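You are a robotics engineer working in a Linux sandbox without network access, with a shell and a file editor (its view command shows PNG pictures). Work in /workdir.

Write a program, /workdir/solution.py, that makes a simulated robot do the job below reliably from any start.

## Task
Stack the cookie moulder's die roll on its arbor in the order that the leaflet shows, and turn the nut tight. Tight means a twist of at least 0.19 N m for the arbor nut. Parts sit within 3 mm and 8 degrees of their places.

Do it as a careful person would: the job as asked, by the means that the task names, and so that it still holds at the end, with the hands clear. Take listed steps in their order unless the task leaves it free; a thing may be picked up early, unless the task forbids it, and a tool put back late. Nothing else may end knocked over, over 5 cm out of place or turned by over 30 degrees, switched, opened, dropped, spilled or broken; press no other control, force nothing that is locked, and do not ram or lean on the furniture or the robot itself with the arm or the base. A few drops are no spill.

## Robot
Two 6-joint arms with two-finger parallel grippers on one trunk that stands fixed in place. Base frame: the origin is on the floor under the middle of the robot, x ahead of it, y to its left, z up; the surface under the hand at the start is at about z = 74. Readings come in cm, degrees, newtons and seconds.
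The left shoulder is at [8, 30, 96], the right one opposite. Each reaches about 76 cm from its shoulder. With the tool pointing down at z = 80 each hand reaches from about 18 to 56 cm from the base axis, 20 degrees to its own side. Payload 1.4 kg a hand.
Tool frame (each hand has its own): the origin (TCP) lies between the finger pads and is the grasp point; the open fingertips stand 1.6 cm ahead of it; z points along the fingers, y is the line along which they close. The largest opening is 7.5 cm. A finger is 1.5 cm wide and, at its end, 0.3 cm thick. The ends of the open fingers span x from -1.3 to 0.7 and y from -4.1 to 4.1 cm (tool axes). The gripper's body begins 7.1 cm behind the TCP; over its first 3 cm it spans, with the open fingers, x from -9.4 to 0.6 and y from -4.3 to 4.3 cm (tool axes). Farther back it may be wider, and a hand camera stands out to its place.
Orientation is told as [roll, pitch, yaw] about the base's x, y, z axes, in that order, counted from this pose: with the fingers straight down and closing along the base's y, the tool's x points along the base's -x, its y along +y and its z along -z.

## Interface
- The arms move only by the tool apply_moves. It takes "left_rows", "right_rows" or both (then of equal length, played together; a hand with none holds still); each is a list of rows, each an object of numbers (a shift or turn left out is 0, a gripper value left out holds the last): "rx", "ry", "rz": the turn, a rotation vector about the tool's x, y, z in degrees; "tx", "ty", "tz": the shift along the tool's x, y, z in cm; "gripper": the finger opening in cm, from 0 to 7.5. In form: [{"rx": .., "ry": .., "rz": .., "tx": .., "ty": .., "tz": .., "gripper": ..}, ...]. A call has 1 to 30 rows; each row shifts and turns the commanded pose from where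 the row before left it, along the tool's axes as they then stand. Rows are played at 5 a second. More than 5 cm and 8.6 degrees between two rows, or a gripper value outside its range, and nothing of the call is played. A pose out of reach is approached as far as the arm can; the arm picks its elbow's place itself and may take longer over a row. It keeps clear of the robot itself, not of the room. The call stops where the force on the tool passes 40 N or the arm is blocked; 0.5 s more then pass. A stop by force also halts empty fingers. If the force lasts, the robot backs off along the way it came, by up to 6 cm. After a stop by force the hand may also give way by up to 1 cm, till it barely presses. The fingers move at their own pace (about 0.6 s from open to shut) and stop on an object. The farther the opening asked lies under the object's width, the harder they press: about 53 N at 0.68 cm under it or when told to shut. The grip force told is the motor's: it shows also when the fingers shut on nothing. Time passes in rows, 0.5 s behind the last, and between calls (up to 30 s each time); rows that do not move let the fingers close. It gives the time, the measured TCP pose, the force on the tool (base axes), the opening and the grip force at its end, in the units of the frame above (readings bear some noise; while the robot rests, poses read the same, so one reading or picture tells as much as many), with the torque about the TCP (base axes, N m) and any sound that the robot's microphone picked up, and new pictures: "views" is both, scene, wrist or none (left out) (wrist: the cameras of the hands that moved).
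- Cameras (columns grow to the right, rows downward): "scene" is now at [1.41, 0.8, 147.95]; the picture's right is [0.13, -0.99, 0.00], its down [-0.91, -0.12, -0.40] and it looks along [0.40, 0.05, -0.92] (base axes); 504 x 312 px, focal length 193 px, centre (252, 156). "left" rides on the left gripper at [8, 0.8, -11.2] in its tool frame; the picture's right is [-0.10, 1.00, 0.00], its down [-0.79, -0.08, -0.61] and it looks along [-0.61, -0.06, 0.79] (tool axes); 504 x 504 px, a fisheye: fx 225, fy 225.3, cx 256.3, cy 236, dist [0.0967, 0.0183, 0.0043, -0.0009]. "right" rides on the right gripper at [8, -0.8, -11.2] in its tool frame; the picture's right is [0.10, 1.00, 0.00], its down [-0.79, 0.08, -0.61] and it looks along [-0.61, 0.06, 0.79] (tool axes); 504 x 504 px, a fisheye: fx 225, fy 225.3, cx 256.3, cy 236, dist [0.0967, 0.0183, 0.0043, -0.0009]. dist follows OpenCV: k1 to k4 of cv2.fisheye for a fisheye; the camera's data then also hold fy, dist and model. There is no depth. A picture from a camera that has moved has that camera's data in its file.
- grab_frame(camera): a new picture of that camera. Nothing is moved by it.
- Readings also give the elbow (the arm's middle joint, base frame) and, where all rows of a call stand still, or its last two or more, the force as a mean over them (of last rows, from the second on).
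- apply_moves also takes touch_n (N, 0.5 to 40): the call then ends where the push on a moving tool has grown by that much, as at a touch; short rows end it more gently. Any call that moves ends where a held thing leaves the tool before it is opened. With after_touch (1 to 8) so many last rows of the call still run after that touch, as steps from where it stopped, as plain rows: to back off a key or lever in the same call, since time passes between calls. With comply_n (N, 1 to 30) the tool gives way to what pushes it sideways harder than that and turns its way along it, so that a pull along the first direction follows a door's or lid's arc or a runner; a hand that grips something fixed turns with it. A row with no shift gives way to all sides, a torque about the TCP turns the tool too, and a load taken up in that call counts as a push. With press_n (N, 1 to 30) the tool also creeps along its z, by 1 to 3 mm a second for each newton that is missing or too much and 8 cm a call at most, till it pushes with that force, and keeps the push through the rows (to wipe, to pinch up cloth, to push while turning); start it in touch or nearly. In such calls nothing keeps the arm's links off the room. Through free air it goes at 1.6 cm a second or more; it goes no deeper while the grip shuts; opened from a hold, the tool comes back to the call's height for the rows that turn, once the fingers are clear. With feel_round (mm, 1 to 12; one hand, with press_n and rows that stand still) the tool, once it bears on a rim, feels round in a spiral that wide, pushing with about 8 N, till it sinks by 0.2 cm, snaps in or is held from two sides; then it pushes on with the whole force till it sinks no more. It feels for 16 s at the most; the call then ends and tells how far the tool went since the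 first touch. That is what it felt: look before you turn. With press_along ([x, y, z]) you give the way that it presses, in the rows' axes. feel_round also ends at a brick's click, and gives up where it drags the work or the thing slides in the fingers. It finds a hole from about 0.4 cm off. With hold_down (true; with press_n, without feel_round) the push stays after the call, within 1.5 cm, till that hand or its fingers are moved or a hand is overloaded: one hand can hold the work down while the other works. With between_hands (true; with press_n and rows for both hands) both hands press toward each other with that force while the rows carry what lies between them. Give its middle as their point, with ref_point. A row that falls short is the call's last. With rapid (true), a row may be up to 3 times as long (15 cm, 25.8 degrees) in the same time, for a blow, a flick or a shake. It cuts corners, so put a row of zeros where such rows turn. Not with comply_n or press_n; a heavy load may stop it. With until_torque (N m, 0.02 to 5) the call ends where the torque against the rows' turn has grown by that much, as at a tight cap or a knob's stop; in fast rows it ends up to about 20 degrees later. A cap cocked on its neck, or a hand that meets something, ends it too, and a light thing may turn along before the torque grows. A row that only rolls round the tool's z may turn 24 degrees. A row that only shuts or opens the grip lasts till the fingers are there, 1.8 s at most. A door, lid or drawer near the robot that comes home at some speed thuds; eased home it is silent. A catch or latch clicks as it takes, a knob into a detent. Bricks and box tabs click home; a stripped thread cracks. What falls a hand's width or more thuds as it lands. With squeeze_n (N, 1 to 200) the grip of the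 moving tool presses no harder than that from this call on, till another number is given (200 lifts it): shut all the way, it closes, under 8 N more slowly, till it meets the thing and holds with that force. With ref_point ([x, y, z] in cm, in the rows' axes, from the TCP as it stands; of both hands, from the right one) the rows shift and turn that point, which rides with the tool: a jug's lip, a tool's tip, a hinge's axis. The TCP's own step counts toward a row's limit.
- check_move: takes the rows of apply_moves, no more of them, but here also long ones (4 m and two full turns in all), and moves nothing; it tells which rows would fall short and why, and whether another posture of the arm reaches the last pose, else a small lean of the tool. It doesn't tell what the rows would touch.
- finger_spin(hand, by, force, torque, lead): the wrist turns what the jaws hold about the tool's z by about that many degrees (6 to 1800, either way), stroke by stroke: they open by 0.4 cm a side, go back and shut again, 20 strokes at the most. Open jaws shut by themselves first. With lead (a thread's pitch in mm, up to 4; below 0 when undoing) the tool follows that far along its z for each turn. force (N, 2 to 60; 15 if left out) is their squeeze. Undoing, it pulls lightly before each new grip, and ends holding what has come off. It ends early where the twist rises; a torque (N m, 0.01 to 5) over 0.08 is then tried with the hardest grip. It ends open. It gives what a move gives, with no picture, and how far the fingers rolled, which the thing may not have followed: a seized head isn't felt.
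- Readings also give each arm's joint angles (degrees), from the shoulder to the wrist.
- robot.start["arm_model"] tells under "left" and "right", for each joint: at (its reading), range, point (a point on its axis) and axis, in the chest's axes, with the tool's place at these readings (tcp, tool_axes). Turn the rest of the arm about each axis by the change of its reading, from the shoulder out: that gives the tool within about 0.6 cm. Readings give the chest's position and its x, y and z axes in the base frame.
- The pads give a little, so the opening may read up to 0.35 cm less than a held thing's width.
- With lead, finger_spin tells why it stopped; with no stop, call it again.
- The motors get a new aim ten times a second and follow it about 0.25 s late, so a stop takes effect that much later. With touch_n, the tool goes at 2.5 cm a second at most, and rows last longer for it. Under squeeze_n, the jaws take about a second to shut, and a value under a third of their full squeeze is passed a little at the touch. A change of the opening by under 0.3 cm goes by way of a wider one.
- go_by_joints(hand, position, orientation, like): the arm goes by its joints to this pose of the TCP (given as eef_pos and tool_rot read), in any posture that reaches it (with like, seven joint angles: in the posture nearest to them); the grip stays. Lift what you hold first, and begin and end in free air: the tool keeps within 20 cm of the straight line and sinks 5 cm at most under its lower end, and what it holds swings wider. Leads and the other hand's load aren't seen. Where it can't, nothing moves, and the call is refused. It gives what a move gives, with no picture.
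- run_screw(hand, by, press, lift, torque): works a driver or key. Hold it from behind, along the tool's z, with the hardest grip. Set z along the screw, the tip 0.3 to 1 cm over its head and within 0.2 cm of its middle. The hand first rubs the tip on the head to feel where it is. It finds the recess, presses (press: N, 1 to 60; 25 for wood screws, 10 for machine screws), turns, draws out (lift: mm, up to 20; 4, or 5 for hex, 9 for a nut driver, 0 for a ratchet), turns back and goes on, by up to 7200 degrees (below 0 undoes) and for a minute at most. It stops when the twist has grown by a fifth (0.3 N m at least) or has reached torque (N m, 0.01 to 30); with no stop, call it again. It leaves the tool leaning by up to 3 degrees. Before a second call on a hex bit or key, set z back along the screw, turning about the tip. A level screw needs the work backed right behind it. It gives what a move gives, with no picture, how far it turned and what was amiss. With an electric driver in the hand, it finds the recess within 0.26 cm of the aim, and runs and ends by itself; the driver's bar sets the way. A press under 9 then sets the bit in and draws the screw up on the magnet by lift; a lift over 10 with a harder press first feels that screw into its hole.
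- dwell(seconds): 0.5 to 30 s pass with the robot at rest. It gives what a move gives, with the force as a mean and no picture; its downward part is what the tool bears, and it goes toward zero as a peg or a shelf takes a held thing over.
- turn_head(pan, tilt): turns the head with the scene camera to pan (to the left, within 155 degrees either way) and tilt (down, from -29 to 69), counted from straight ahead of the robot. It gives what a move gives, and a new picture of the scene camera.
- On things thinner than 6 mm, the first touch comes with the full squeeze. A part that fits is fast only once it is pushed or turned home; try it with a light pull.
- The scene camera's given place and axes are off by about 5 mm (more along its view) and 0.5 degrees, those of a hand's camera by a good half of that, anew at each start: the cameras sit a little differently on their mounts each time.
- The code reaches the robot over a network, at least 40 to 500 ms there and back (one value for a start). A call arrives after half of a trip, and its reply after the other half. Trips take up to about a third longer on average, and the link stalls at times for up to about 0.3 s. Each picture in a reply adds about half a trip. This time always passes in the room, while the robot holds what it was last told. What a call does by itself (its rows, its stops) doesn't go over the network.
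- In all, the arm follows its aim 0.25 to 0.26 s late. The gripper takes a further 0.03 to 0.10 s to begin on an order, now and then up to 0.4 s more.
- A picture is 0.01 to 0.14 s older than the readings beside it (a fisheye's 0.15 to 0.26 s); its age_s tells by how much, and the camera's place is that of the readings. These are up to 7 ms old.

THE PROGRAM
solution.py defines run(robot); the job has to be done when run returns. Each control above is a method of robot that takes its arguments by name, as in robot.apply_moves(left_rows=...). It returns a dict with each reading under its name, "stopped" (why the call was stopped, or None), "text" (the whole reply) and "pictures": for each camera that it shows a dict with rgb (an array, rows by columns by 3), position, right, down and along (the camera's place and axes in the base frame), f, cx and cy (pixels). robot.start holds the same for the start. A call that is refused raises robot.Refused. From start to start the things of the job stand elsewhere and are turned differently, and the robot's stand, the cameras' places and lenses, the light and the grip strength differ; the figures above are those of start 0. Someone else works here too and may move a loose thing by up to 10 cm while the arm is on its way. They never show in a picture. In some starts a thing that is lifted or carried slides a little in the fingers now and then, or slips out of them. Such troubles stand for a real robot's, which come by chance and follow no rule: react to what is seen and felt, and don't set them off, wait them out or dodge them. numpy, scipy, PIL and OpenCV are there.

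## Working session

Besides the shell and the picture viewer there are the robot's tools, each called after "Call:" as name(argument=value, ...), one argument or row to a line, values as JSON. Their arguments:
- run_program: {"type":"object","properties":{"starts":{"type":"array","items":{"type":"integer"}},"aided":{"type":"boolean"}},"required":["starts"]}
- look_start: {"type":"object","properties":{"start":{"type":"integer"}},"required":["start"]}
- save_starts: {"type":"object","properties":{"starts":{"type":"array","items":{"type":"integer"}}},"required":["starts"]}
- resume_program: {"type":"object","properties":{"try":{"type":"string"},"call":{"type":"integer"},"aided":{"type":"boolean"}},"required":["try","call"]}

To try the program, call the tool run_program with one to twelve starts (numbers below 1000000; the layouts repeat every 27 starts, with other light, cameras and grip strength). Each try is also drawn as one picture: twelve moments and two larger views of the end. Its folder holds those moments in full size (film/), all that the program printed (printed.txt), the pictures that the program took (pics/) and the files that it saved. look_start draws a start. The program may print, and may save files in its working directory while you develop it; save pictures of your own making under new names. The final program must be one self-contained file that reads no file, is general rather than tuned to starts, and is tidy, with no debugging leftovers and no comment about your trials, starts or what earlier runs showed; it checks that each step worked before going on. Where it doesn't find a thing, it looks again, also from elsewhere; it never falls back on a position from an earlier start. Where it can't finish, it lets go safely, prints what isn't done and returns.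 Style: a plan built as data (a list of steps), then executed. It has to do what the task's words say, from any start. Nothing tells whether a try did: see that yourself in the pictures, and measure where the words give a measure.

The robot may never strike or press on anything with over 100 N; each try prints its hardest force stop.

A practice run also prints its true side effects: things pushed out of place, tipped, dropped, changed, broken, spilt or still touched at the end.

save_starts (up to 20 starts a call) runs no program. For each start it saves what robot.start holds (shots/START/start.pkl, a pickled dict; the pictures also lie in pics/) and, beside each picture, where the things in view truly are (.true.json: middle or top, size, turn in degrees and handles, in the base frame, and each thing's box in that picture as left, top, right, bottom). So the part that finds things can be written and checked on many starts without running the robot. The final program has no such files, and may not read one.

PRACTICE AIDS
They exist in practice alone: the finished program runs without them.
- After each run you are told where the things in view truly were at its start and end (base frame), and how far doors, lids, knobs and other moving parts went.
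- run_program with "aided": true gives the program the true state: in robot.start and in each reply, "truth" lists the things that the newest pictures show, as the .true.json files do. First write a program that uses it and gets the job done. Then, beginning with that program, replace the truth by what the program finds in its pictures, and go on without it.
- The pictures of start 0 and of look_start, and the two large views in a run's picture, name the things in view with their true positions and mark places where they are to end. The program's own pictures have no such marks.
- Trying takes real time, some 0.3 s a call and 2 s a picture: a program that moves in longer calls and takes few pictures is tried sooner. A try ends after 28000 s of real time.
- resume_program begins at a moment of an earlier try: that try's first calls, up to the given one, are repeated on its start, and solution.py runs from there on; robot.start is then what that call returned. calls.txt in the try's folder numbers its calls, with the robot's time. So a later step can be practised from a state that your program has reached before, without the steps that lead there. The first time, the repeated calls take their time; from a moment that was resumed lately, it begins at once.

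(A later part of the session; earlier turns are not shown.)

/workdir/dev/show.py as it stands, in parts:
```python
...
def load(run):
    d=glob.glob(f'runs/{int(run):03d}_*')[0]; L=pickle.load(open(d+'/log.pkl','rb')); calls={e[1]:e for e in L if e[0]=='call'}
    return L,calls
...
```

```bash
cd /workdir; cat src/50_arm.py src/70_job.py; cat dev/mk.sh dev/harness.py
```

```text
# ---------------------------------------------------------------- driving an arm

class Trouble(Exception):
    """A step did not work out."""


class Arm:
    """One arm. Its `angles` and `tool` are the readings, corrected by the last sight of the arbor."""

    def __init__(self, robot, side):
        self.robot, self.side = robot, side
        self.offset, self.mount, self.load, self.sighted = np.zeros(6), None, None, False
        self.note(robot.start)
        self.aim, self.lead = self.read, np.array([-DRAG, DRAG])
        self.find_mount(robot.start["pictures"][side])

    @property
    def angles(self):
        return self.read + self.offset

    @property
    def tool(self):
        return tool_at(self.side, self.angles)

    def note(self, reply):
        pose = shift(reply[f"{self.side}_eef_pos"])
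        pose[:3, :3] = Rotation.from_euler("xyz", reply[f"{self.side}_tool_rot"], degrees=True).as_matrix()
        self.read = angles_for(self.side, pose @ FINGERS_DOWN)
        self.opening = reply[f"{self.side}_grip_width"]
        self.force, self.torque = (np.array(reply[f"{self.side}_{name}"]) for name in ("contact_force", "ft_torque"))

    def find_mount(self, shot):
        """Tell from the fingers in the camera's picture how the camera sits on the hand."""
        picture = Picture(shot)
        fit = fit_fingers(picture, tool_at(self.side, self.read), self.opening)
        if self.mount is None or fit.found > self.mount.found:
            self.mount = Fit(inverse(fit.pose) @ picture.pose, fit.found)

    def anchor(self):
        """Aim the motors where the arm is, so that their aim is known."""
        pose, self.aim = tool_at(self.side, self.read) @ FINGERS_DOWN, self.read
        self.note(self.robot.go_by_joints(
            hand=self.side, position=pose[:3, 3].tolist(), like=np.insert(self.read, 2, 0).tolist(),
            orientation=Rotation.from_matrix(pose[:3, :3]).as_euler("xyz", degrees=True).tolist()))

    def call(self, rows, **options):
        reply = self.robot.apply_moves(**{f"{self.side}_rows": rows}, **options)
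        self.note(reply)
        if reply["stopped"] or f"{self.side} hand out of reach" in reply["text"]:
            self.aim = self.read
            raise Trouble(f"the {self.side} arm was stopped: {reply['stopped'] or 'out of reach'}")
        return reply

    def play(self, aims, opening=None, **options):
        """Send the motors through these aims, one row for each; the fingers go to `opening` first."""
        for first in range(0, len(aims), 29):
            batch = np.vstack([self.aim, aims[first:first + 29]])
            poses = tool_at(self.side, batch)
            rows = [dict(zip(("tx", "ty", "tz", "rx", "ry", "rz"), map(float, (*step[:3, 3], *turn_of(step)))))
                    for step in inverse(poses[:-1]) @ poses[1:]]
            if opening is not None and not first:
                rows.insert(0, {"gripper": opening})
            self.aim = batch[-1]
            self.call(rows, **options)

    def follow(self, path, **options):
        """Go through these postures, leading each joint by what its friction holds it back."""
        aims, lead, mark = [], self.aim - self.read, self.angles
        lead = np.clip(lead, self.lead[0], self.lead[1])
        for angles in path:
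            moves = np.abs(angles - mark) > 0.04
            lead = np.where(moves, np.where(angles > mark, self.lead[1], self.lead[0]), lead)
            mark = np.where(moves, angles, mark)
            aims.append(angles - self.offset + lead)
        self.play(spaced(self.side, np.vstack([self.aim, aims]), 4.8, 8.4), **options)

    def sweep(self, way):
        """Go through free air by way of these postures, gently at both ends."""
        fine = np.vstack([way[0], spaced(self.side, way, 0.25, 0.5)])
        count = len(fine) / 12 + 3
        times = np.linspace(0, 1, int(count) + 1)[1:]
        eased = 0.5 * times + 0.25 * (1 - np.cos(math.pi * times))
        self.follow(fine[np.round(eased * (len(fine) - 1)).astype(int)])

    def glide(self, goal, pace=1.0):
        """Take the tool straight to a pose, `pace` cm to a row."""
        self.follow(self.checked(line(self.tool, goal, pace)))

    def checked(self, tools):
        angles = angles_for(self.side, tools)
        if leeway(angles).min() < -1:
            raise Trouble(f"a pose is out of the {self.side} arm's reach")
        return angles

    def settle(self, goal, tolerance):
        """Work the joints against their friction until the tool is at the goal; for free air only."""
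        wanted, lead, joints = self.checked(goal), self.lead.copy(), np.arange(6)
        for _ in range(8):
            miss = wanted - self.angles
            if length(goal[:3, 3] - self.tool[:3, 3]) < tolerance and np.abs(miss).max() < 0.2 + 2 * tolerance:
                break
            moves, way, before = np.abs(miss) > 0.3 * tolerance / LEVER, (miss > 0).astype(int), self.read
            self.play(spaced(self.side, [self.aim, np.where(moves, wanted - self.offset + lead[way, joints], self.aim)]))
            stuck = np.abs(self.read - before) < 0.03
            lead[way, joints] = np.where(moves, self.aim - self.read + stuck * 0.08 * np.sign(miss), lead[way, joints])
        self.lead += 0.3 * (np.clip(lead, -2 * DRAG, 2 * DRAG) - self.lead)

    def grip(self, opening, **options):
        self.call([{"gripper": float(np.clip(opening, 0, OPEN))}], **options)

    def look(self):
        """The hand camera's picture, with the hand itself left out."""
        shot = self.call([{}], views="wrist")["pictures"][self.side]
        picture = Picture(shot, self.tool @ self.mount.pose)
        hide_hand(picture, self.tool, self.opening)
        return picture


def line(start, goal, pace):
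    """Tool poses on the straight way from start to goal, without the start."""
    spin, way = turn_of(inverse(start) @ goal), goal[:3, 3] - start[:3, 3]
    shares = np.linspace(0, 1, int(max(length(way), length(spin) / 4) / pace) + 2)[1:, None]
    return shift(shares * way) @ start @ turn(shares * spin)


def spaced(side, way, shift_limit=4.8, turn_limit=8.4):
    """The postures after the first, filled in so that the tool's steps keep within the limits."""
    way = np.asarray(way)
    while True:
        poses = tool_at(side, way)
        steps = inverse(poses[:-1]) @ poses[1:]
        turns = np.degrees(Rotation.from_matrix(steps[:, :3, :3]).magnitude())
        counts = np.ceil(np.maximum(length(steps[:, :3, 3]) / shift_limit, turns / turn_limit) + 1e-9).astype(int)
        if counts.max() == 1:
            return way[1:]
        way = np.vstack([way[:1]] + [np.linspace(a, b, count + 1)[1:] for a, b, count in zip(way, way[1:], counts)])


# ---------------------------------------------------------------- the job's steps

Grasp = namedtuple("Grasp", "arm azimuth tilt cost")

FINGERTIP = np.array([(0.7, 0, 1.5), (-0.1, 0, 1.6)])


def grasp_pose(part, pose, azimuth, tilt):
    """The tool's pose on a level part: fingers at its rim, leaning `tilt` from the `azimuth` side."""
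    facing_way = turn(np.asarray(azimuth, float)[..., None] * Z) @ turn(-tilt * Y) @ FINGERS_DOWN
    depth = min(part.height - max(part.under, 0.15), 2.0)
    pinch = np.array([-0.1, 0, 1.1]) if depth < 1.5 else np.array([-0.3, 0, 0.5])
    lowest = carry(turn(-tilt * Y) @ FINGERS_DOWN, FINGERTIP - pinch)[:, 2].min()
    return shift(pose[:3, 3] + (part.height - depth - lowest) * Z) @ facing_way @ shift(-pinch)


def hover_height(part, grip):
    """How high a held part has to be for the hand's camera to see the stud's tip under it."""
    eye = carry(inverse(grip), CAMERA)
    return STUD_TOP + 0.5 + (part.radius + STUD_RADIUS) * eye[2] / (length(eye[:2]) - part.radius)


class Job:
    def __init__(self, robot):
        self.robot, self.bench = robot, Bench()
        self.arms = [Arm(robot, side) for side in SIDES]

    # -------- getting about

    def travel(self, arm, goal):
        """Take the arm to these joint angles, clear of everything."""
        for margin in (3.0, 2.0, 1.2):
            way = self.bench.route(arm.side, arm.angles, goal, arm.opening, arm.load, margin)
            if way is not None:
                return arm.sweep(way)
        raise Trouble(f"no free way for the {arm.side} arm")

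    def park(self, arm):
        if np.abs(arm.angles - PARKED).max() > 6:
            self.travel(arm, PARKED)

    def call_up(self, arm):
        """Make room for this arm, and see that its readings are corrected."""
        for other in self.arms:
            if other is not arm:
                self.park(other)
        if not arm.sighted:
            self.visit_arbor(arm)

    def on_arbor(self, grip, height, yaw):
        """The tool's pose that holds a part on the arbor's axis."""
        return self.bench.arbor @ shift(height * Z) @ turn(np.asarray(yaw, float)[..., None] * Z) @ inverse(grip)

    def arbor_costs(self, side, part, grip, yaws):
        """How awkward it is to thread a part on at each of these yaws."""
        hover, low = (angles_for(side, self.on_arbor(grip, height, yaws))
                      for height in (hover_height(part, grip), STUD_TOP - 6))
        room = np.minimum(leeway(hover), leeway(low))
        return np.where(room < 4, np.inf, 0.02 * np.abs(hover[:, 5]) + 20 / np.maximum(room, 1))

    # -------- looking

    def sight_arbor(self, arm, picture):
        """Correct the arm's readings by where its camera sees the arbor."""
        for rough in ((False, True) if arm.sighted else (True,)):
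            fit = fit_arbor(picture, self.bench.arbor, self.bench.stack, rough)
            if fit.found > 0.5:
                arm.offset = angles_for(arm.side, self.bench.arbor @ inverse(fit.pose) @ arm.tool) - arm.read
                arm.sighted = True
                return
        raise Trouble("the arbor is not to be made out")

    def sight_load(self, arm, picture):
        """See how the part sits in the fingers."""
        part, grip = arm.load
        pose = arm.tool @ grip
        middle = shift(part.height / 2 * Z)
        axes = grip[:3, :3]
        slides = shift(grid(span(0.9, 0.1), span(0.1, 0.1), span(0.9, 0.1)) @ axes)
        tips = middle @ turn(span(12, 4)[:, None] * axes[1]) @ inverse(middle)
        fit = fit_part(picture, part, pose, (slides @ tips[:, None]).reshape(-1, 4, 4), (3, 3, 3, 0.5, 0.5, 0.5))
        if fit.found < 0.5:
            raise Trouble(f"the {part.name} is not to be made out in the hand")
        arm.load = Load(part, inverse(arm.tool) @ fit.pose)

    def sight_loose(self, arm, thing, reach):
        fit = fit_part(arm.look(), thing.part, thing.pose, shift(grid(span(reach, 0.15), span(reach, 0.15), span(0.6, 0.6))),
                       (0.7, 0.7, 1, 2, 2, 1))
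        if fit.found < 0.55:
            raise Trouble(f"the {thing.part.name} is not where it was")
        return fit.pose

    def visit_arbor(self, arm):
        """Take a first close look at the arbor, to correct this arm's readings."""
        foot = self.bench.arbor[:3, 3]
        azimuth = heading(foot - shoulder(arm.side))
        for tilt in (20, 25, 30, 35, 40):
            tool = shift(foot + (STUD_TOP + 5) * Z) @ turn(azimuth * Z) @ shift(-2 * X) @ turn(-tilt * Y) @ FINGERS_DOWN
            angles = angles_for(arm.side, tool)
            if leeway(angles) > 5:
                self.travel(arm, angles)
                return self.sight_arbor(arm, arm.look())
        raise Trouble(f"the {arm.side} arm does not reach the arbor")

    # -------- picking up

    def grasps(self, arm, thing):
        """The ways to take a loose part so that it can go on the arbor."""
        azimuths = heading(thing.pose[:3, 3] - shoulder(arm.side)) + span(100, 10)
        for tilt in range(10, 46, 5):
            tools = grasp_pose(thing.part, thing.pose, azimuths, tilt)
            poses = [angles_for(arm.side, tools @ shift(-back * Z)) for back in (0, 3.5, 7)]
            room = np.min([leeway(angles) for angles in poses], 0)
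            gap = np.min([self.bench.clearance(arm.side, angles, but=thing, floor=BENCH_Z - 9) for angles in poses], 0)
            cost = self.arbor_costs(arm.side, thing.part, inverse(tools[0]) @ thing.pose, span(180, 10))
            cost = np.sort(cost)[5] + 0.1 * abs(tilt - 20) + 0.015 * np.abs(poses[0][:, 5])
            for azimuth, room_there, gap_there, cost_there in zip(azimuths, room, gap, cost):
                if room_there > 4 and gap_there > 0.5 and cost_there < np.inf:
                    yield Grasp(arm, azimuth, tilt, cost_there + 20 / room_there + 6 / min(gap_there, 4))

    def pick(self, thing, grasp):
        arm, part = grasp.arm, thing.part
        arm.grip(OPEN)
        self.travel(arm, angles_for(arm.side, grasp_pose(part, thing.pose, *grasp[1:3]) @ shift(-7 * Z)))
        pose = self.sight_loose(arm, thing, 2.5)
        goal = grasp_pose(part, pose, *grasp[1:3])
        arm.glide(goal @ shift(-2.5 * Z), 1.5)
        pose = self.sight_loose(arm, Loose(part, pose), 0.6)
        goal = grasp_pose(part, pose, *grasp[1:3])
        arm.glide(shift(0.2 * Z) @ goal, 0.7)
        arm.settle(goal, 0.1)
        grip = inverse(arm.tool) @ pose
        grip[1, 3] = 0
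        arm.grip(0, squeeze_n=40)
        if abs(arm.opening + 0.2 - 2 * part.radius) > 0.45:
            raise Trouble(f"the fingers missed the {part.name}")
        arm.load = Load(part, grip)
        self.bench.loose = [other for other in self.bench.loose if other is not thing]
        arm.glide(shift(1.5 * Z) @ arm.tool @ shift(-5 * Z), 1.0)

    # -------- threading on

    def hover(self, arm):
        """Bring the held part over the stud, and tell the yaw at which it is to go on."""
        part = arm.load.part
        yaws = np.arange(30, 360, 60) if part.hexed else span(180, 5)
        yaw = yaws[np.argmin(self.arbor_costs(arm.side, part, arm.load.grip, yaws))]
        height = hover_height(*arm.load)
        self.travel(arm, angles_for(arm.side, self.on_arbor(arm.load.grip, height, yaw)))
        for _ in range(4):
            picture = arm.look()
            self.sight_load(arm, picture)
            picture.hide(carry(arm.tool @ arm.load.grip, hull_of(part)))
            self.sight_arbor(arm, picture)
            goal = self.on_arbor(arm.load.grip, height, yaw)
            away = inverse(goal) @ arm.tool
            if length(away[:3, 3]) < 0.4 and length(turn_of(away)) < 2:
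                return yaw
            arm.glide(goal)
            arm.settle(goal, 0.15)
        raise Trouble(f"the {part.name} does not come to rest over the stud")

    def height(self, arm):
        """How high over the arbor's foot the held part is."""
        return (inverse(self.bench.arbor) @ arm.tool @ arm.load.grip)[2, 3]

    def thread(self, arm):
        part = arm.load.part
        yaw = self.hover(arm)
        grip = arm.load.grip
        arm.glide(self.on_arbor(grip, STUD_TOP + 0.6, yaw), 0.5)
        arm.settle(self.on_arbor(grip, STUD_TOP + 0.4, yaw), 0.08)
        tip = carry(self.bench.arbor, STUD_TOP * Z)
        heights = np.arange(STUD_TOP, 0, -0.1)
        free = [carry(inverse(self.on_arbor(grip, height, yaw)), tip)[2] > -6.1 for height in heights]
        lowest = max(heights[free].min(), seat(self.bench.stack))
        height = STUD_TOP
        while height > lowest:
            height = max(height - 1.2, lowest)
            arm.glide(self.on_arbor(grip, height, yaw), 0.4)
            for twist in (4, -4, 8, -8, 14, -14):
                if self.height(arm) < height + 0.5:
                    break
                arm.glide(self.on_arbor(grip, height, yaw + twist), 0.4)
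            else:
                raise Trouble(f"the {part.name} sticks on the arbor")
        arm.grip(OPEN)
        arm.load = None
        self.bench.stack.append(part)
        arm.glide(self.on_arbor(grip, hover_height(part, grip), yaw), 1.5)


def hull_of(part):
    return np.concatenate([circle(part.radius, z, 16).points for z in (0, part.height)])
#!/bin/sh
cd /workdir; if [ -z "$1" ]; then cat src/*.py > solution.py; else cat src/*.py dev/harness.py dev/$1.py > solution.py; fi; python3 -m py_compile solution.py && rm -rf __pycache__


# ======== development harness
import pickle as _pk, time as _time
np.set_printoptions(suppress=True, linewidth=200, precision=2)
LOG = []
class Tap:
    def __init__(s, robot): s._r = robot; s.start = robot.start; s.Refused = robot.Refused; s.n = 0; s.last = robot.start; s.truth = robot.start.get('truth')
    def __getattr__(s, name):
        f = getattr(s._r, name)
        def g(**k):
            r = f(**k); s.n += 1
            if 't' in r: s.last = r
            if r.get('truth'): s.truth = r['truth']
            LOG.append(('call', s.n, name, {a: b for a, b in k.items() if 'rows' not in a}, dict(r)))
            odd = [l for l in r['text'].splitlines() if l and not l.startswith(('t:', 'left_', 'right_', 'chest', 'head', 'left joints', 'right joints', 'truth'))]
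            if r.get('stopped') or odd: say('NOTE', r.get('stopped'), str(odd)[:200])
            return r
        return g
TAP = None
def say(*a):
    print('#%d' % TAP.n, *[('%.2f' % x if isinstance(x, (float, np.floating)) else x) for x in a])
def six(T): return np.r_[T[:3, 3], turn_of(T)]
_fp, _fa = fit_part, fit_arbor
def fit_part(picture, part, expected, offsets, doubt):
    f = _fp(picture, part, expected, offsets, doubt)
    LOG.append(('part', TAP.n, picture.pose, picture.clear.astype(bool), part.name, expected, f))
    say('  fit', part.name, f.found, 'd', f.pose[:3, 3] - expected[:3, 3], turn_of(f.pose @ inverse(expected)).round(1))
    return f
def fit_arbor(picture, expected, stack, rough):
    f = _fa(picture, expected, stack, rough)
    LOG.append(('arbor', TAP.n, picture.pose, picture.clear.astype(bool), [p.name for p in stack], expected, f))
    say('  fit arbor', f.found, 'tip d', carry(f.pose, STUD_TOP * Z) - carry(expected, STUD_TOP * Z), turn_of(f.pose @ inverse(expected)).round(1))
    return f
def save():
    out = []
    for e in LOG:
        if e[0] in ('part', 'arbor'): e = (*e[:3], np.packbits(e[3]), *e[4:6], tuple(e[6]))
        elif e[0] == 'call':
            r = dict(e[4]); r['pictures'] = {c: {a: (cv2.imencode('.png', b)[1] if a == 'rgb' else b) for a, b in p.items()} for c, p in r.get('pictures', {}).items()}
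            e = (*e[:4], r)
        out.append(e)
    _pk.dump(out, open('log.pkl', 'wb'))
def trace_moves():
    for name in ('glide', 'settle'):
        def wrap_(f, name=name):
            def g(self, goal, *a, **k):
                n = TAP.n; r = f(self, goal, *a, **k)
                say(' ', name, TAP.n - n, goal[:3, 3], 'err', self.tool[:3, 3] - goal[:3, 3], turn_of(self.tool @ inverse(goal)).round(1), 'F', TAP.last[self.side + '_contact_force'], 'w', self.opening)
                return r
            return g
        setattr(Arm, name, wrap_(getattr(Arm, name)))

def true_of(name, near):
    ts = [t for t in (TAP.truth or []) if t['name'] == name]
    return min(ts, key=lambda t: length(np.array(t['centre']) - near)) if ts else None
_sa = Job.sight_arbor
def sight_arbor(self, arm, picture):
    _sa(self, arm, picture)
    if arm.load:
        T = arm.tool @ arm.load.grip; c = carry(T, arm.load.part.height / 2 * Z); t = true_of(arm.load.part.name, c)
        if t: say('  HELD est-true', c - t['centre'], 'yaw', float(wrap(heading(T[:2, 0]) - t['yaw'], 60)), 'tilt', lean(T), t['tilt'], 'offset', arm.offset.round(1))
Job.sight_arbor = sight_arbor

KINDS = {p.name: p for p in (GEAR, SPACER, BLUE, WHITE, GREEN, COLLAR, NUT)}
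_call = Arm.call
def call(self, rows, **k):
    before = self.read
    try: return _call(self, rows, **k)
    finally: LOG.append(('aim', TAP.n, self.side, len(rows), self.aim, before, self.read, self.offset))
Arm.call = call
def checkpoint(job, tag):
    b = job.bench
    LOG.append(('state', TAP.n, tag, dict(arbor=b.arbor, leaflet=b.leaflet, stack=[p.name for p in b.stack], loose=[(t.part.name, t.pose) for t in b.loose],
        arms=[dict(a.__dict__, robot=None, mount=tuple(a.mount), load=a.load and (a.load.part.name, a.load.grip)) for a in job.arms])))
    say('CHECKPOINT', tag)
def restore(state):
    job = Job.__new__(Job); job.robot = TAP; b = job.bench = Bench(); job.arms = []
    b.arbor, b.leaflet, b.stack, b.loose = state['arbor'], state['leaflet'], [KINDS[n] for n in state['stack']], [Loose(KINDS[n], T) for n, T in state['loose']]
    for d in state['arms']:
        a = Arm.__new__(Arm); a.__dict__.update(d, robot=TAP, mount=Fit(*d['mount']), load=d['load'] and Load(KINDS[d['load'][0]], d['load'][1])); job.arms.append(a)
    return job
```

```bash
cd /workdir; cat dev/t9.py dev/t7.py dev/x1.py dev/x3.py dev/x4.py dev/resume.py dev/show.py; ls runs runs/011 runs/008; cat shots/0/pics/*scene*.true.json | head -60
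```

```text
exec(open('dev/t7.py').read().split("if __name__=='__main__':\n    tiles")[0])
ALL=[GEAR,SPACER,SPACER,SPACER,BLUE,WHITE,GREEN,COLLAR,NUT]; out={}
sets=[('h',i,head(i)) for i in (1,2,3,4,5,6,7,8,9,10,20,24)]+[('s',i,pickle.load(open(f'shots/{i}/start.pkl','rb'))['pictures']['scene']) for i in list(range(29))+[54]]
for tag,i,shot in sets:
    t0=time.time(); p=Picture(shot); a=find_arbor(p); lf=find_leaflet(p,a.pose); b=Bench(); b.arbor,b.leaflet=a.pose,lf.pose
    rings=read_leaflet(p,lf.pose); C=find_parts(p,b); ch=choose_parts(C,ALL); tr=[t for t in truth(i) if t['name'] in PARTS]
    good=lambda part,pose:any(t['name']==part.name and length(pose[:2,3]-t['centre'][:2])<2.2 for t in tr)
    bad=[(c.part.name[:6],c.pose[:2,3].round()) for c in ch if not good(*c)]
    sc=[s for s,part,pose in C if any(pose is c.pose for c in ch)]
    false=[(round(float(s),2),part.name[:6],pose[:2,3].round()) for s,part,pose in C if not good(part,pose)]
    miss=[t['name'][:6] for t in tr if not any(c.part.name==t['name'] and length(c.pose[:2,3]-t['centre'][:2])<2.2 for c in ch)]
    rel=inverse(a.pose)@lf.pose
    print(tag,i,a.pose[:2,3].round(1),'%.0f %.2f'%(heading(a.pose[:2,0]),a.found),'leaf',rel[:2,3].round(1),'%.0f %.2f'%(heading(rel[:2,0]),lf.found),rings and ''.join(r.name[0] for r in rings.values()),'min %.2f'%min(sc,default=0),'false',*false[0],'BAD' if bad else '',*bad,'MISS' if miss else '',*miss,'%.0fs'%(time.time()-t0))
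    out.setdefault(i,(a.pose,lf.pose))
pickle.dump(out,open('dev/layouts.pkl','wb'))
exec(open('dev/show.py').read().split("if __name__")[0])
def head(i):
    L=pickle.load(open(f'runs/011_start{i}/log.pkl','rb')); calls={e[1]:e for e in L if e[0]=='call'}; return shot_of(calls,99)
if __name__=='__main__':
    tiles=[]
    for i in (1,3,5,10,20,24):
        p=Picture(head(i)); g=grid(55-span(36,.15),-span(38,.15)+(0 if i<20 else -20),[74.6]).reshape(481,-1,3)
        tiles.append(label(np.ascontiguousarray(np.clip(p.colours(g),0,255).astype(np.uint8)),str(i)))
    tile(tiles,3)
def run(robot):
    global TAP
    TAP = Tap(robot); trace_moves()
    try:
        job = Job(TAP); b = job.bench
        kinds = {p.name: p for p in (GEAR, SPACER, BLUE, WHITE, GREEN, COLLAR, NUT)}
        b.loose = [Loose(kinds[t['name']], standing(*t['centre'][:2])) for t in {(t['name'], tuple(t['centre'])): t for t in robot.start['truth']}.values() if t['name'] in kinds]
        b.arbor = standing(47, -13.96); b.leaflet = standing(62, -14)
        left, right = job.arms
        for a in job.arms: a.anchor(); say('anchor', a.aim-a.read, TAP.last['t'])
        for part in (GEAR, SPACER, BLUE, SPACER, WHITE, SPACER, GREEN, COLLAR, NUT):
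            options = [(g, t) for t in b.loose if t.part is part for a in job.arms for g in job.grasps(a, t)]
            g, t = min(options, key=lambda o: o[0].cost); say('GRASP', part.name, t.pose[:2, 3], g.arm.side, *g[1:])
            job.call_up(g.arm); checkpoint(job, 'before ' + part.name)
            job.pick(t, g); checkpoint(job, 'held ' + part.name)
            if part is NUT: job.hover(g.arm); checkpoint(job, 'hover')
            else: job.thread(g.arm); g.arm.look()
    except Trouble as e:
        say('TROUBLE', e)
    finally:
        save()
def run(robot):
    global TAP
    TAP = Tap(robot)
    try:
        job = restore(STATE); arm = job.arms[1]; grip = arm.load.grip; yaw = 5
        def rep(tag, h, y):
            goal = job.on_arbor(grip, h, y); t = true_of(NUT.name, job.bench.arbor[:3, 3])
            say(tag, 'h', float(h), float((inverse(job.bench.arbor) @ arm.tool @ grip)[2, 3]), 'err', (arm.tool[:3, 3] - goal[:3, 3]), turn_of(arm.tool @ inverse(goal)).round(1), 'T', arm.torque, 'w', arm.opening, TAP.last['right_finger_force'], t['centre'][2], t['yaw'], TAP.last['t'])
        def stroke(h0, h1, y0, y1, step=7.5, **k):
            n = int(abs(y1 - y0) / step) + 2
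            arm.follow(arm.checked(np.array([job.on_arbor(grip, h, y) for h, y in zip(np.linspace(h0, h1, n), np.linspace(y0, y1, n))]))[1:], **k)
        h = STUD_TOP - 0.8
        arm.glide(job.on_arbor(grip, h, yaw), 0.3)
        stroke(h, h, yaw, yaw - 85); rep('first', h, yaw - 85)
        seated = 0
        for i in range(30):
            stroke(h, h, yaw - 85, yaw + 85, opening=4.8)
            h1 = max(h - 0.06, 17.4)
            stroke(h, h1, yaw + 85, yaw - 85, opening=0, squeeze_n=10, **({'views': 'wrist'} if i % 4 == 0 or seated else {})); h = h1
            rep('stroke %d' % i, h, yaw - 85)
            if arm.torque[2] > 0.16: seated += 1
            if seated == 2: break
        checkpoint(job, 'seated')
        for squeeze in (15, 25, 40, 200):
            stroke(h, h, yaw - 85 if squeeze == 15 else yaw - 24, yaw, opening=4.8); arm.grip(0, squeeze_n=squeeze)
            for y in range(0, 24, 3):
                stroke(h, h, yaw - y, yaw - y - 3, 1.6, **({'views': 'wrist'} if y == 21 else {})); rep('sq %d y %d' % (squeeze, y + 3), h, yaw - y - 3)
    except Trouble as e:
        say('TROUBLE', e)
    finally:
        save()
def run(robot):
    global TAP
    TAP = Tap(robot)
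    try:
        job = Job(TAP)
        for a in job.arms:
            a.glide(shift(10 * Z) @ a.tool, 2.5)
            a.sweep([a.angles, PARKED])
        TAP.turn_head(pan=0, tilt=62)
    except Trouble as e:
        say('TROUBLE', e)
    finally:
        save()
# usage: resume.py RUNDIR CALL script : builds solution.py with the job's state at that checkpoint
import sys,pickle,base64,glob
L=pickle.load(open(f'/workdir/runs/{sys.argv[1]}/log.pkl','rb'))
st=[e for e in L if e[0]=='state' and e[1]==int(sys.argv[2])][-1]
src=''.join(open(f).read() for f in sorted(glob.glob('/workdir/src/*.py')))+open('/workdir/dev/harness.py').read()
src+=f"import base64\nSTATE = _pk.loads(base64.b64decode({base64.b64encode(pickle.dumps(st[3]))!r}))\n"+open(f'/workdir/dev/{sys.argv[3]}.py').read()
open('/workdir/solution.py','w').write(src); compile(src,'s','exec'); print(st[:3])
# usage: show.py RUN n1 n2 ... [-h half] [-s scale] [-c cols]: pictures of these calls with the fits laid over
exec(open('dev/tv.py').read())
import argparse
def load(run):
    d=glob.glob(f'runs/{int(run):03d}_*')[0]; L=pickle.load(open(d+'/log.pkl','rb')); calls={e[1]:e for e in L if e[0]=='call'}
    return L,calls
def shot_of(calls,n):
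    k=max(m for m in calls if m<=n and calls[m][4].get('pictures'))
    s=dict(next(iter(calls[k][4]['pictures'].values()))); s['rgb']=cv2.imdecode(s['rgb'],1); return s
def pic_of(calls,e):
    p=Picture(shot_of(calls,e[1]),e[2]); p.clear=np.unpackbits(e[3])[:p.clear.size].reshape(p.clear.shape).copy(); return p
if __name__=='__main__':
    ap=argparse.ArgumentParser(); ap.add_argument('run'); ap.add_argument('n',nargs='*',type=int); ap.add_argument('-H',type=int,default=110); ap.add_argument('-s',type=int,default=3); ap.add_argument('-c',type=int,default=2); ap.add_argument('-r',action='store_true'); a=ap.parse_args()
    L,calls=load(a.run); tiles=[]
    for n in a.n:
        es=[e for e in L if e[0] in('part','arbor') and e[1]==n]; items=[]
        if not es:
            p=Picture(shot_of(calls,n)); tiles.append(label(draw(p,[],carry(p.pose,[0,0,10]),a.H,a.s),str(n))); continue
        for e in es:
            p=pic_of(calls,e); T=e[6][0]; eye=p.eye(T)
            if e[0]=='part': items.append((part_outline(PARTS[e[4]],eye),T)); c=T[:3,3]
            else: st=[PARTS[k] for k in e[4]]; items+=[(foot_outline(eye,st),T),(top_outline(eye,st),T)]; c=carry(T,[0,0,14])
        tiles.append(label(draw(p,[] if a.r else items,c,a.H,a.s),str(n)))
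    tile(tiles,min(a.c,len(tiles)))
runs:
003_start5
004_start0
005_start0
006_start0
007_start0
008_start0
009_start0
009_start27
010_start0
011_start1
011_start10
011_start2
011_start20
011_start24
011_start3
011_start4
011_start5
011_start6
011_start7
011_start8
011_start9
{"time_s": 0.0, "things": [{"name": "drive gear", "centre": [38.3, -2.3, 74.8], "size": [5.7, 5.8, 1.6], "yaw": -16.0, "tilt": 0, "foot_top_z": [74.0, 75.6], "box": [264, 142, 278, 155]}, {"name": "spacer", "centre": [34.6, -32.6, 74.6], "size": [4.2, 4.2, 1.2], "yaw": 158.0, "tilt": 0, "foot_top_z": [74.0, 75.2], "box": [338, 161, 350, 172]}, {"name": "blue die ring", "centre": [31.3, 9.9, 75.5], "size": [5.5, 5.6, 3.0], "yaw": -172.0, "tilt": 0, "foot_top_z": [74.0, 77.0], "box": [232, 152, 246, 167]}, {"name": "spacer", "centre": [32.6, -13.4, 74.6], "size": [4.2, 4.2, 1.2], "yaw": -168.0, "tilt": 0, "foot_top_z": [74.0, 75.2], "box": [291, 159, 302, 170]}, {"name": "white die ring", "centre": [43.3, 12.1, 75.5], "size": [5.5, 5.6, 3.0], "yaw": 67.0, "tilt": 0, "foot_top_z": [74.0, 77.0], "box": [232, 126, 245, 141]}, {"name": "spacer", "centre": [46.1, 2.3, 74.6], "size": [4.2, 4.2, 1.2], "yaw": -102.0, "tilt": 0, "foot_top_z": [74.0, 75.2], "box": [257, 127, 267, 136]}, {"name": "green die ring", "centre": [54.1, 7.7, 75.5], "size": [5.5, 5.6, 3.0], "yaw": 57.0, "tilt": 0, "foot_top_z": [74.0, 77.0], "box": [246, 107, 258, 121]}, {"name": "end collar", "centre": [27.5, -4.9, 74.7], "size": [5.0, 5.0, 1.4], "yaw": -168.0, "tilt": 0, "foot_top_z": [74.0, 75.4], "box": [268, 167, 281, 180]}, {"name": "arbor nut", "centre": [56.8, -15.3, 75.0], "size": [3.4, 3.4, 2.0], "yaw": -145.0, "tilt": 0, "foot_top_z": [74.0, 76.0], "box": [299, 111, 306, 119]}, {"name": "cocoa cookie", "centre": [38.6, 28.2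, 75.8], "size": [4.6, 4.6, 1.7], "yaw": -169.0, "tilt": 0, "foot_top_z": [75.0, 76.7], "box": [194, 133, 205, 143]}, {"name": "jam cookie", "centre": [38.5, 35.2, 75.8], "size": [4.6, 4.6, 1.7], "yaw": 31.0, "tilt": 0, "foot_top_z": [75.0, 76.7], "box": [178, 132, 189, 141]}, {"name": "cocoa cookie", "centre": [45.2, 28.3, 75.8], "size": [4.6, 4.6, 1.7], "yaw": 31.0, "tilt": 0, "foot_top_z": [75.0, 76.7], "box": [198, 121, 208, 130]}, {"name": "cocoa cookie", "centre": [31.9, 28.1, 75.8], "size": [4.6, 4.6, 1.7], "yaw": -147.0, "tilt": 0, "foot_top_z": [75.0, 76.7], "box": [190, 147, 201, 157]}, {"name": "jam cookie", "centre": [45.2, 35.4, 75.8], "size": [4.6, 4.6, 1.7], "yaw": -73.0, "tilt": 0, "foot_top_z": [75.0, 76.7], "box": [182, 118, 192, 128]}, {"name": "cookie board", "centre": [45.0, 28.2, 74.5], "size": [21.5, 33.5, 1.0], "yaw": -90.0, "tilt": 0, "foot_top_z": [74.0, 75.0], "box": [168, 96, 234, 165]}, {"name": "cocoa cookie", "centre": [31.9, 35.1, 75.8], "size": [4.6, 4.6, 1.7], "yaw": 87.0, "tilt": 0, "foot_top_z": [75.0, 76.7], "box": [173, 145, 184, 155]}]}ls: cannot access 'runs/011': No such file or directory
ls: cannot access 'runs/008': No such file or directory
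```

View /workdir/start0/pics/000_scene.png

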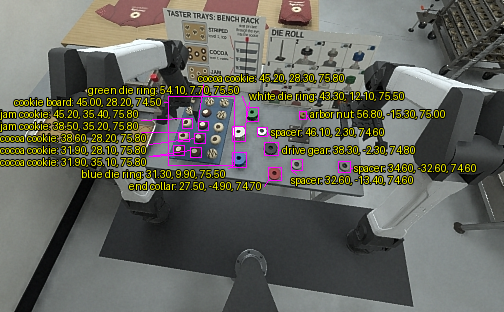

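```bash
cd /workdir; cat dev/tv.py; python3 dev/t7.py; python3 - <<'E'
import json,glob,collections
for i in range(27):
    f=glob.glob(f'/workdir/shots/{i}/pics/*scene*.true.json')[0]
    T=json.load(open(f))['things']
    print(i,dict(collections.Counter(t['name'] for t in T if t['name'] not in ('drive gear','spacer','blue die ring','white die ring','green die ring','end collar','arbor nut'))))
E
```

```text
import sys; sys.path.insert(0,'dev')
import glob,pickle,time,json
from PIL import Image
exec(''.join(open(f).read() for f in sorted(glob.glob('src/[1-4]*.py'))))
np.set_printoptions(suppress=True,linewidth=170,precision=2)
def rd(r,h):
    T=shift(r[h+'_eef_pos']); T[:3,:3]=Rotation.from_euler('xyz',r[h+'_tool_rot'],degrees=True).as_matrix(); return T@FINGERS_DOWN
def draw(pic,items,centre=None,half=60,s=3):
    im=cv2.resize(np.clip(pic.rgb,0,255).astype(np.uint8),None,fx=s,fy=s,interpolation=cv2.INTER_CUBIC)
    for o,T in items:
        P=carry(T,o.points)
        for u,k in zip(pic.pixels(P),pic.sees(P)): cv2.circle(im,tuple(np.round(u*s+(s-1)/2).astype(int)),1,(255,0,255) if k else (0,255,255),-1)
    if centre is not None:
        u=np.clip(np.round(pic.pixels(centre)*s).astype(int),0,504*s); h=half*s; im=np.pad(im,((h,h),(h,h),(0,0)))[u[1]:u[1]+2*h,u[0]:u[0]+2*h]
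    return np.ascontiguousarray(im[::-1,::-1]) if pic.bend is not None else im
def tile(ts,cols,out='v/a.png'):
    ts=list(ts)
    while len(ts)%cols: ts.append(ts[0]*0)
    Image.fromarray(np.vstack([np.hstack(ts[j:j+cols]) for j in range(0,len(ts),cols)])).save(out)
def label(im,t):
    cv2.putText(im,t,(3,14),0,.45,(0,0,0),3); cv2.putText(im,t,(3,14),0,.45,(255,255,0),1); return im
PARTS={p.name:p for p in (GEAR,SPACER,BLUE,WHITE,GREEN,COLLAR,NUT)}
def truth(i):
    T={}
    for c in ['scene','left','right']:
        for t in json.load(open(f'shots/{i}/pics/000_{c}.true.json'))['things']:
            T[(t['name'],tuple(t['centre']))]=t
    return list(T.values())
0 {'cocoa cookie': 4, 'jam cookie': 2, 'cookie board': 1}
1 {'jam cookie': 2, 'striped cookie': 2, 'cocoa cookie': 3}
2 {'jam cookie': 2, 'striped cookie': 2, 'cocoa cookie': 3}
3 {'jam cookie': 2, 'striped cookie': 2, 'cocoa cookie': 2, 'cookie board': 1}
4 {'jam cookie': 2, 'striped cookie': 1, 'cocoa cookie': 3, 'cookie board': 1}
5 {'striped cookie': 2, 'jam cookie': 2, 'cocoa cookie': 3}
6 {'striped cookie': 2, 'jam cookie': 2, 'cocoa cookie': 3}
7 {'jam cookie': 2, 'striped cookie': 1, 'cocoa cookie': 3, 'cookie board': 1}
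8 {'jam cookie': 2, 'striped cookie': 2, 'cocoa cookie': 2, 'cookie board': 1}
9 {'jam cookie': 2, 'striped cookie': 2, 'cocoa cookie': 2, 'cookie board': 1}
10 {'jam cookie': 2, 'striped cookie': 2, 'cocoa cookie': 3}
11 {'cocoa cookie': 3, 'striped cookie': 1, 'jam cookie': 3}
12 {'jam cookie': 2, 'striped cookie': 2, 'cocoa cookie': 2, 'cookie board': 1}
13 {'jam cookie': 2, 'striped cookie': 3, 'cocoa cookie': 2}
14 {'striped cookie': 2, 'jam cookie': 2, 'cocoa cookie': 3}
15 {'jam cookie': 2, 'striped cookie': 2, 'cocoa cookie': 3}
16 {'striped cookie': 2, 'jam cookie': 2, 'cocoa cookie': 3}
17 {'jam cookie': 2, 'striped cookie': 2, 'cocoa cookie': 3}
18 {'jam cookie': 2, 'striped cookie': 1, 'cocoa cookie': 3, 'cookie board': 1}
19 {'jam cookie': 2, 'striped cookie': 2, 'cocoa cookie': 2, 'cookie board': 1}
20 {'leaflet': 1, 'cocoa cookie': 3, 'striped cookie': 1, 'jam cookie': 2}
21 {'striped cookie': 2, 'jam cookie': 2, 'cocoa cookie': 3}
22 {'jam cookie': 2, 'striped cookie': 2, 'cocoa cookie': 2, 'cookie board': 1}
23 {'jam cookie': 2, 'striped cookie': 1, 'cocoa cookie': 3, 'cookie board': 1}
24 {'leaflet': 1, 'cocoa cookie': 3, 'striped cookie': 1, 'jam cookie': 2}
25 {'jam cookie': 2, 'striped cookie': 2, 'cocoa cookie': 3}
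26 {'striped cookie': 2, 'jam cookie': 2, 'cocoa cookie': 3}
```

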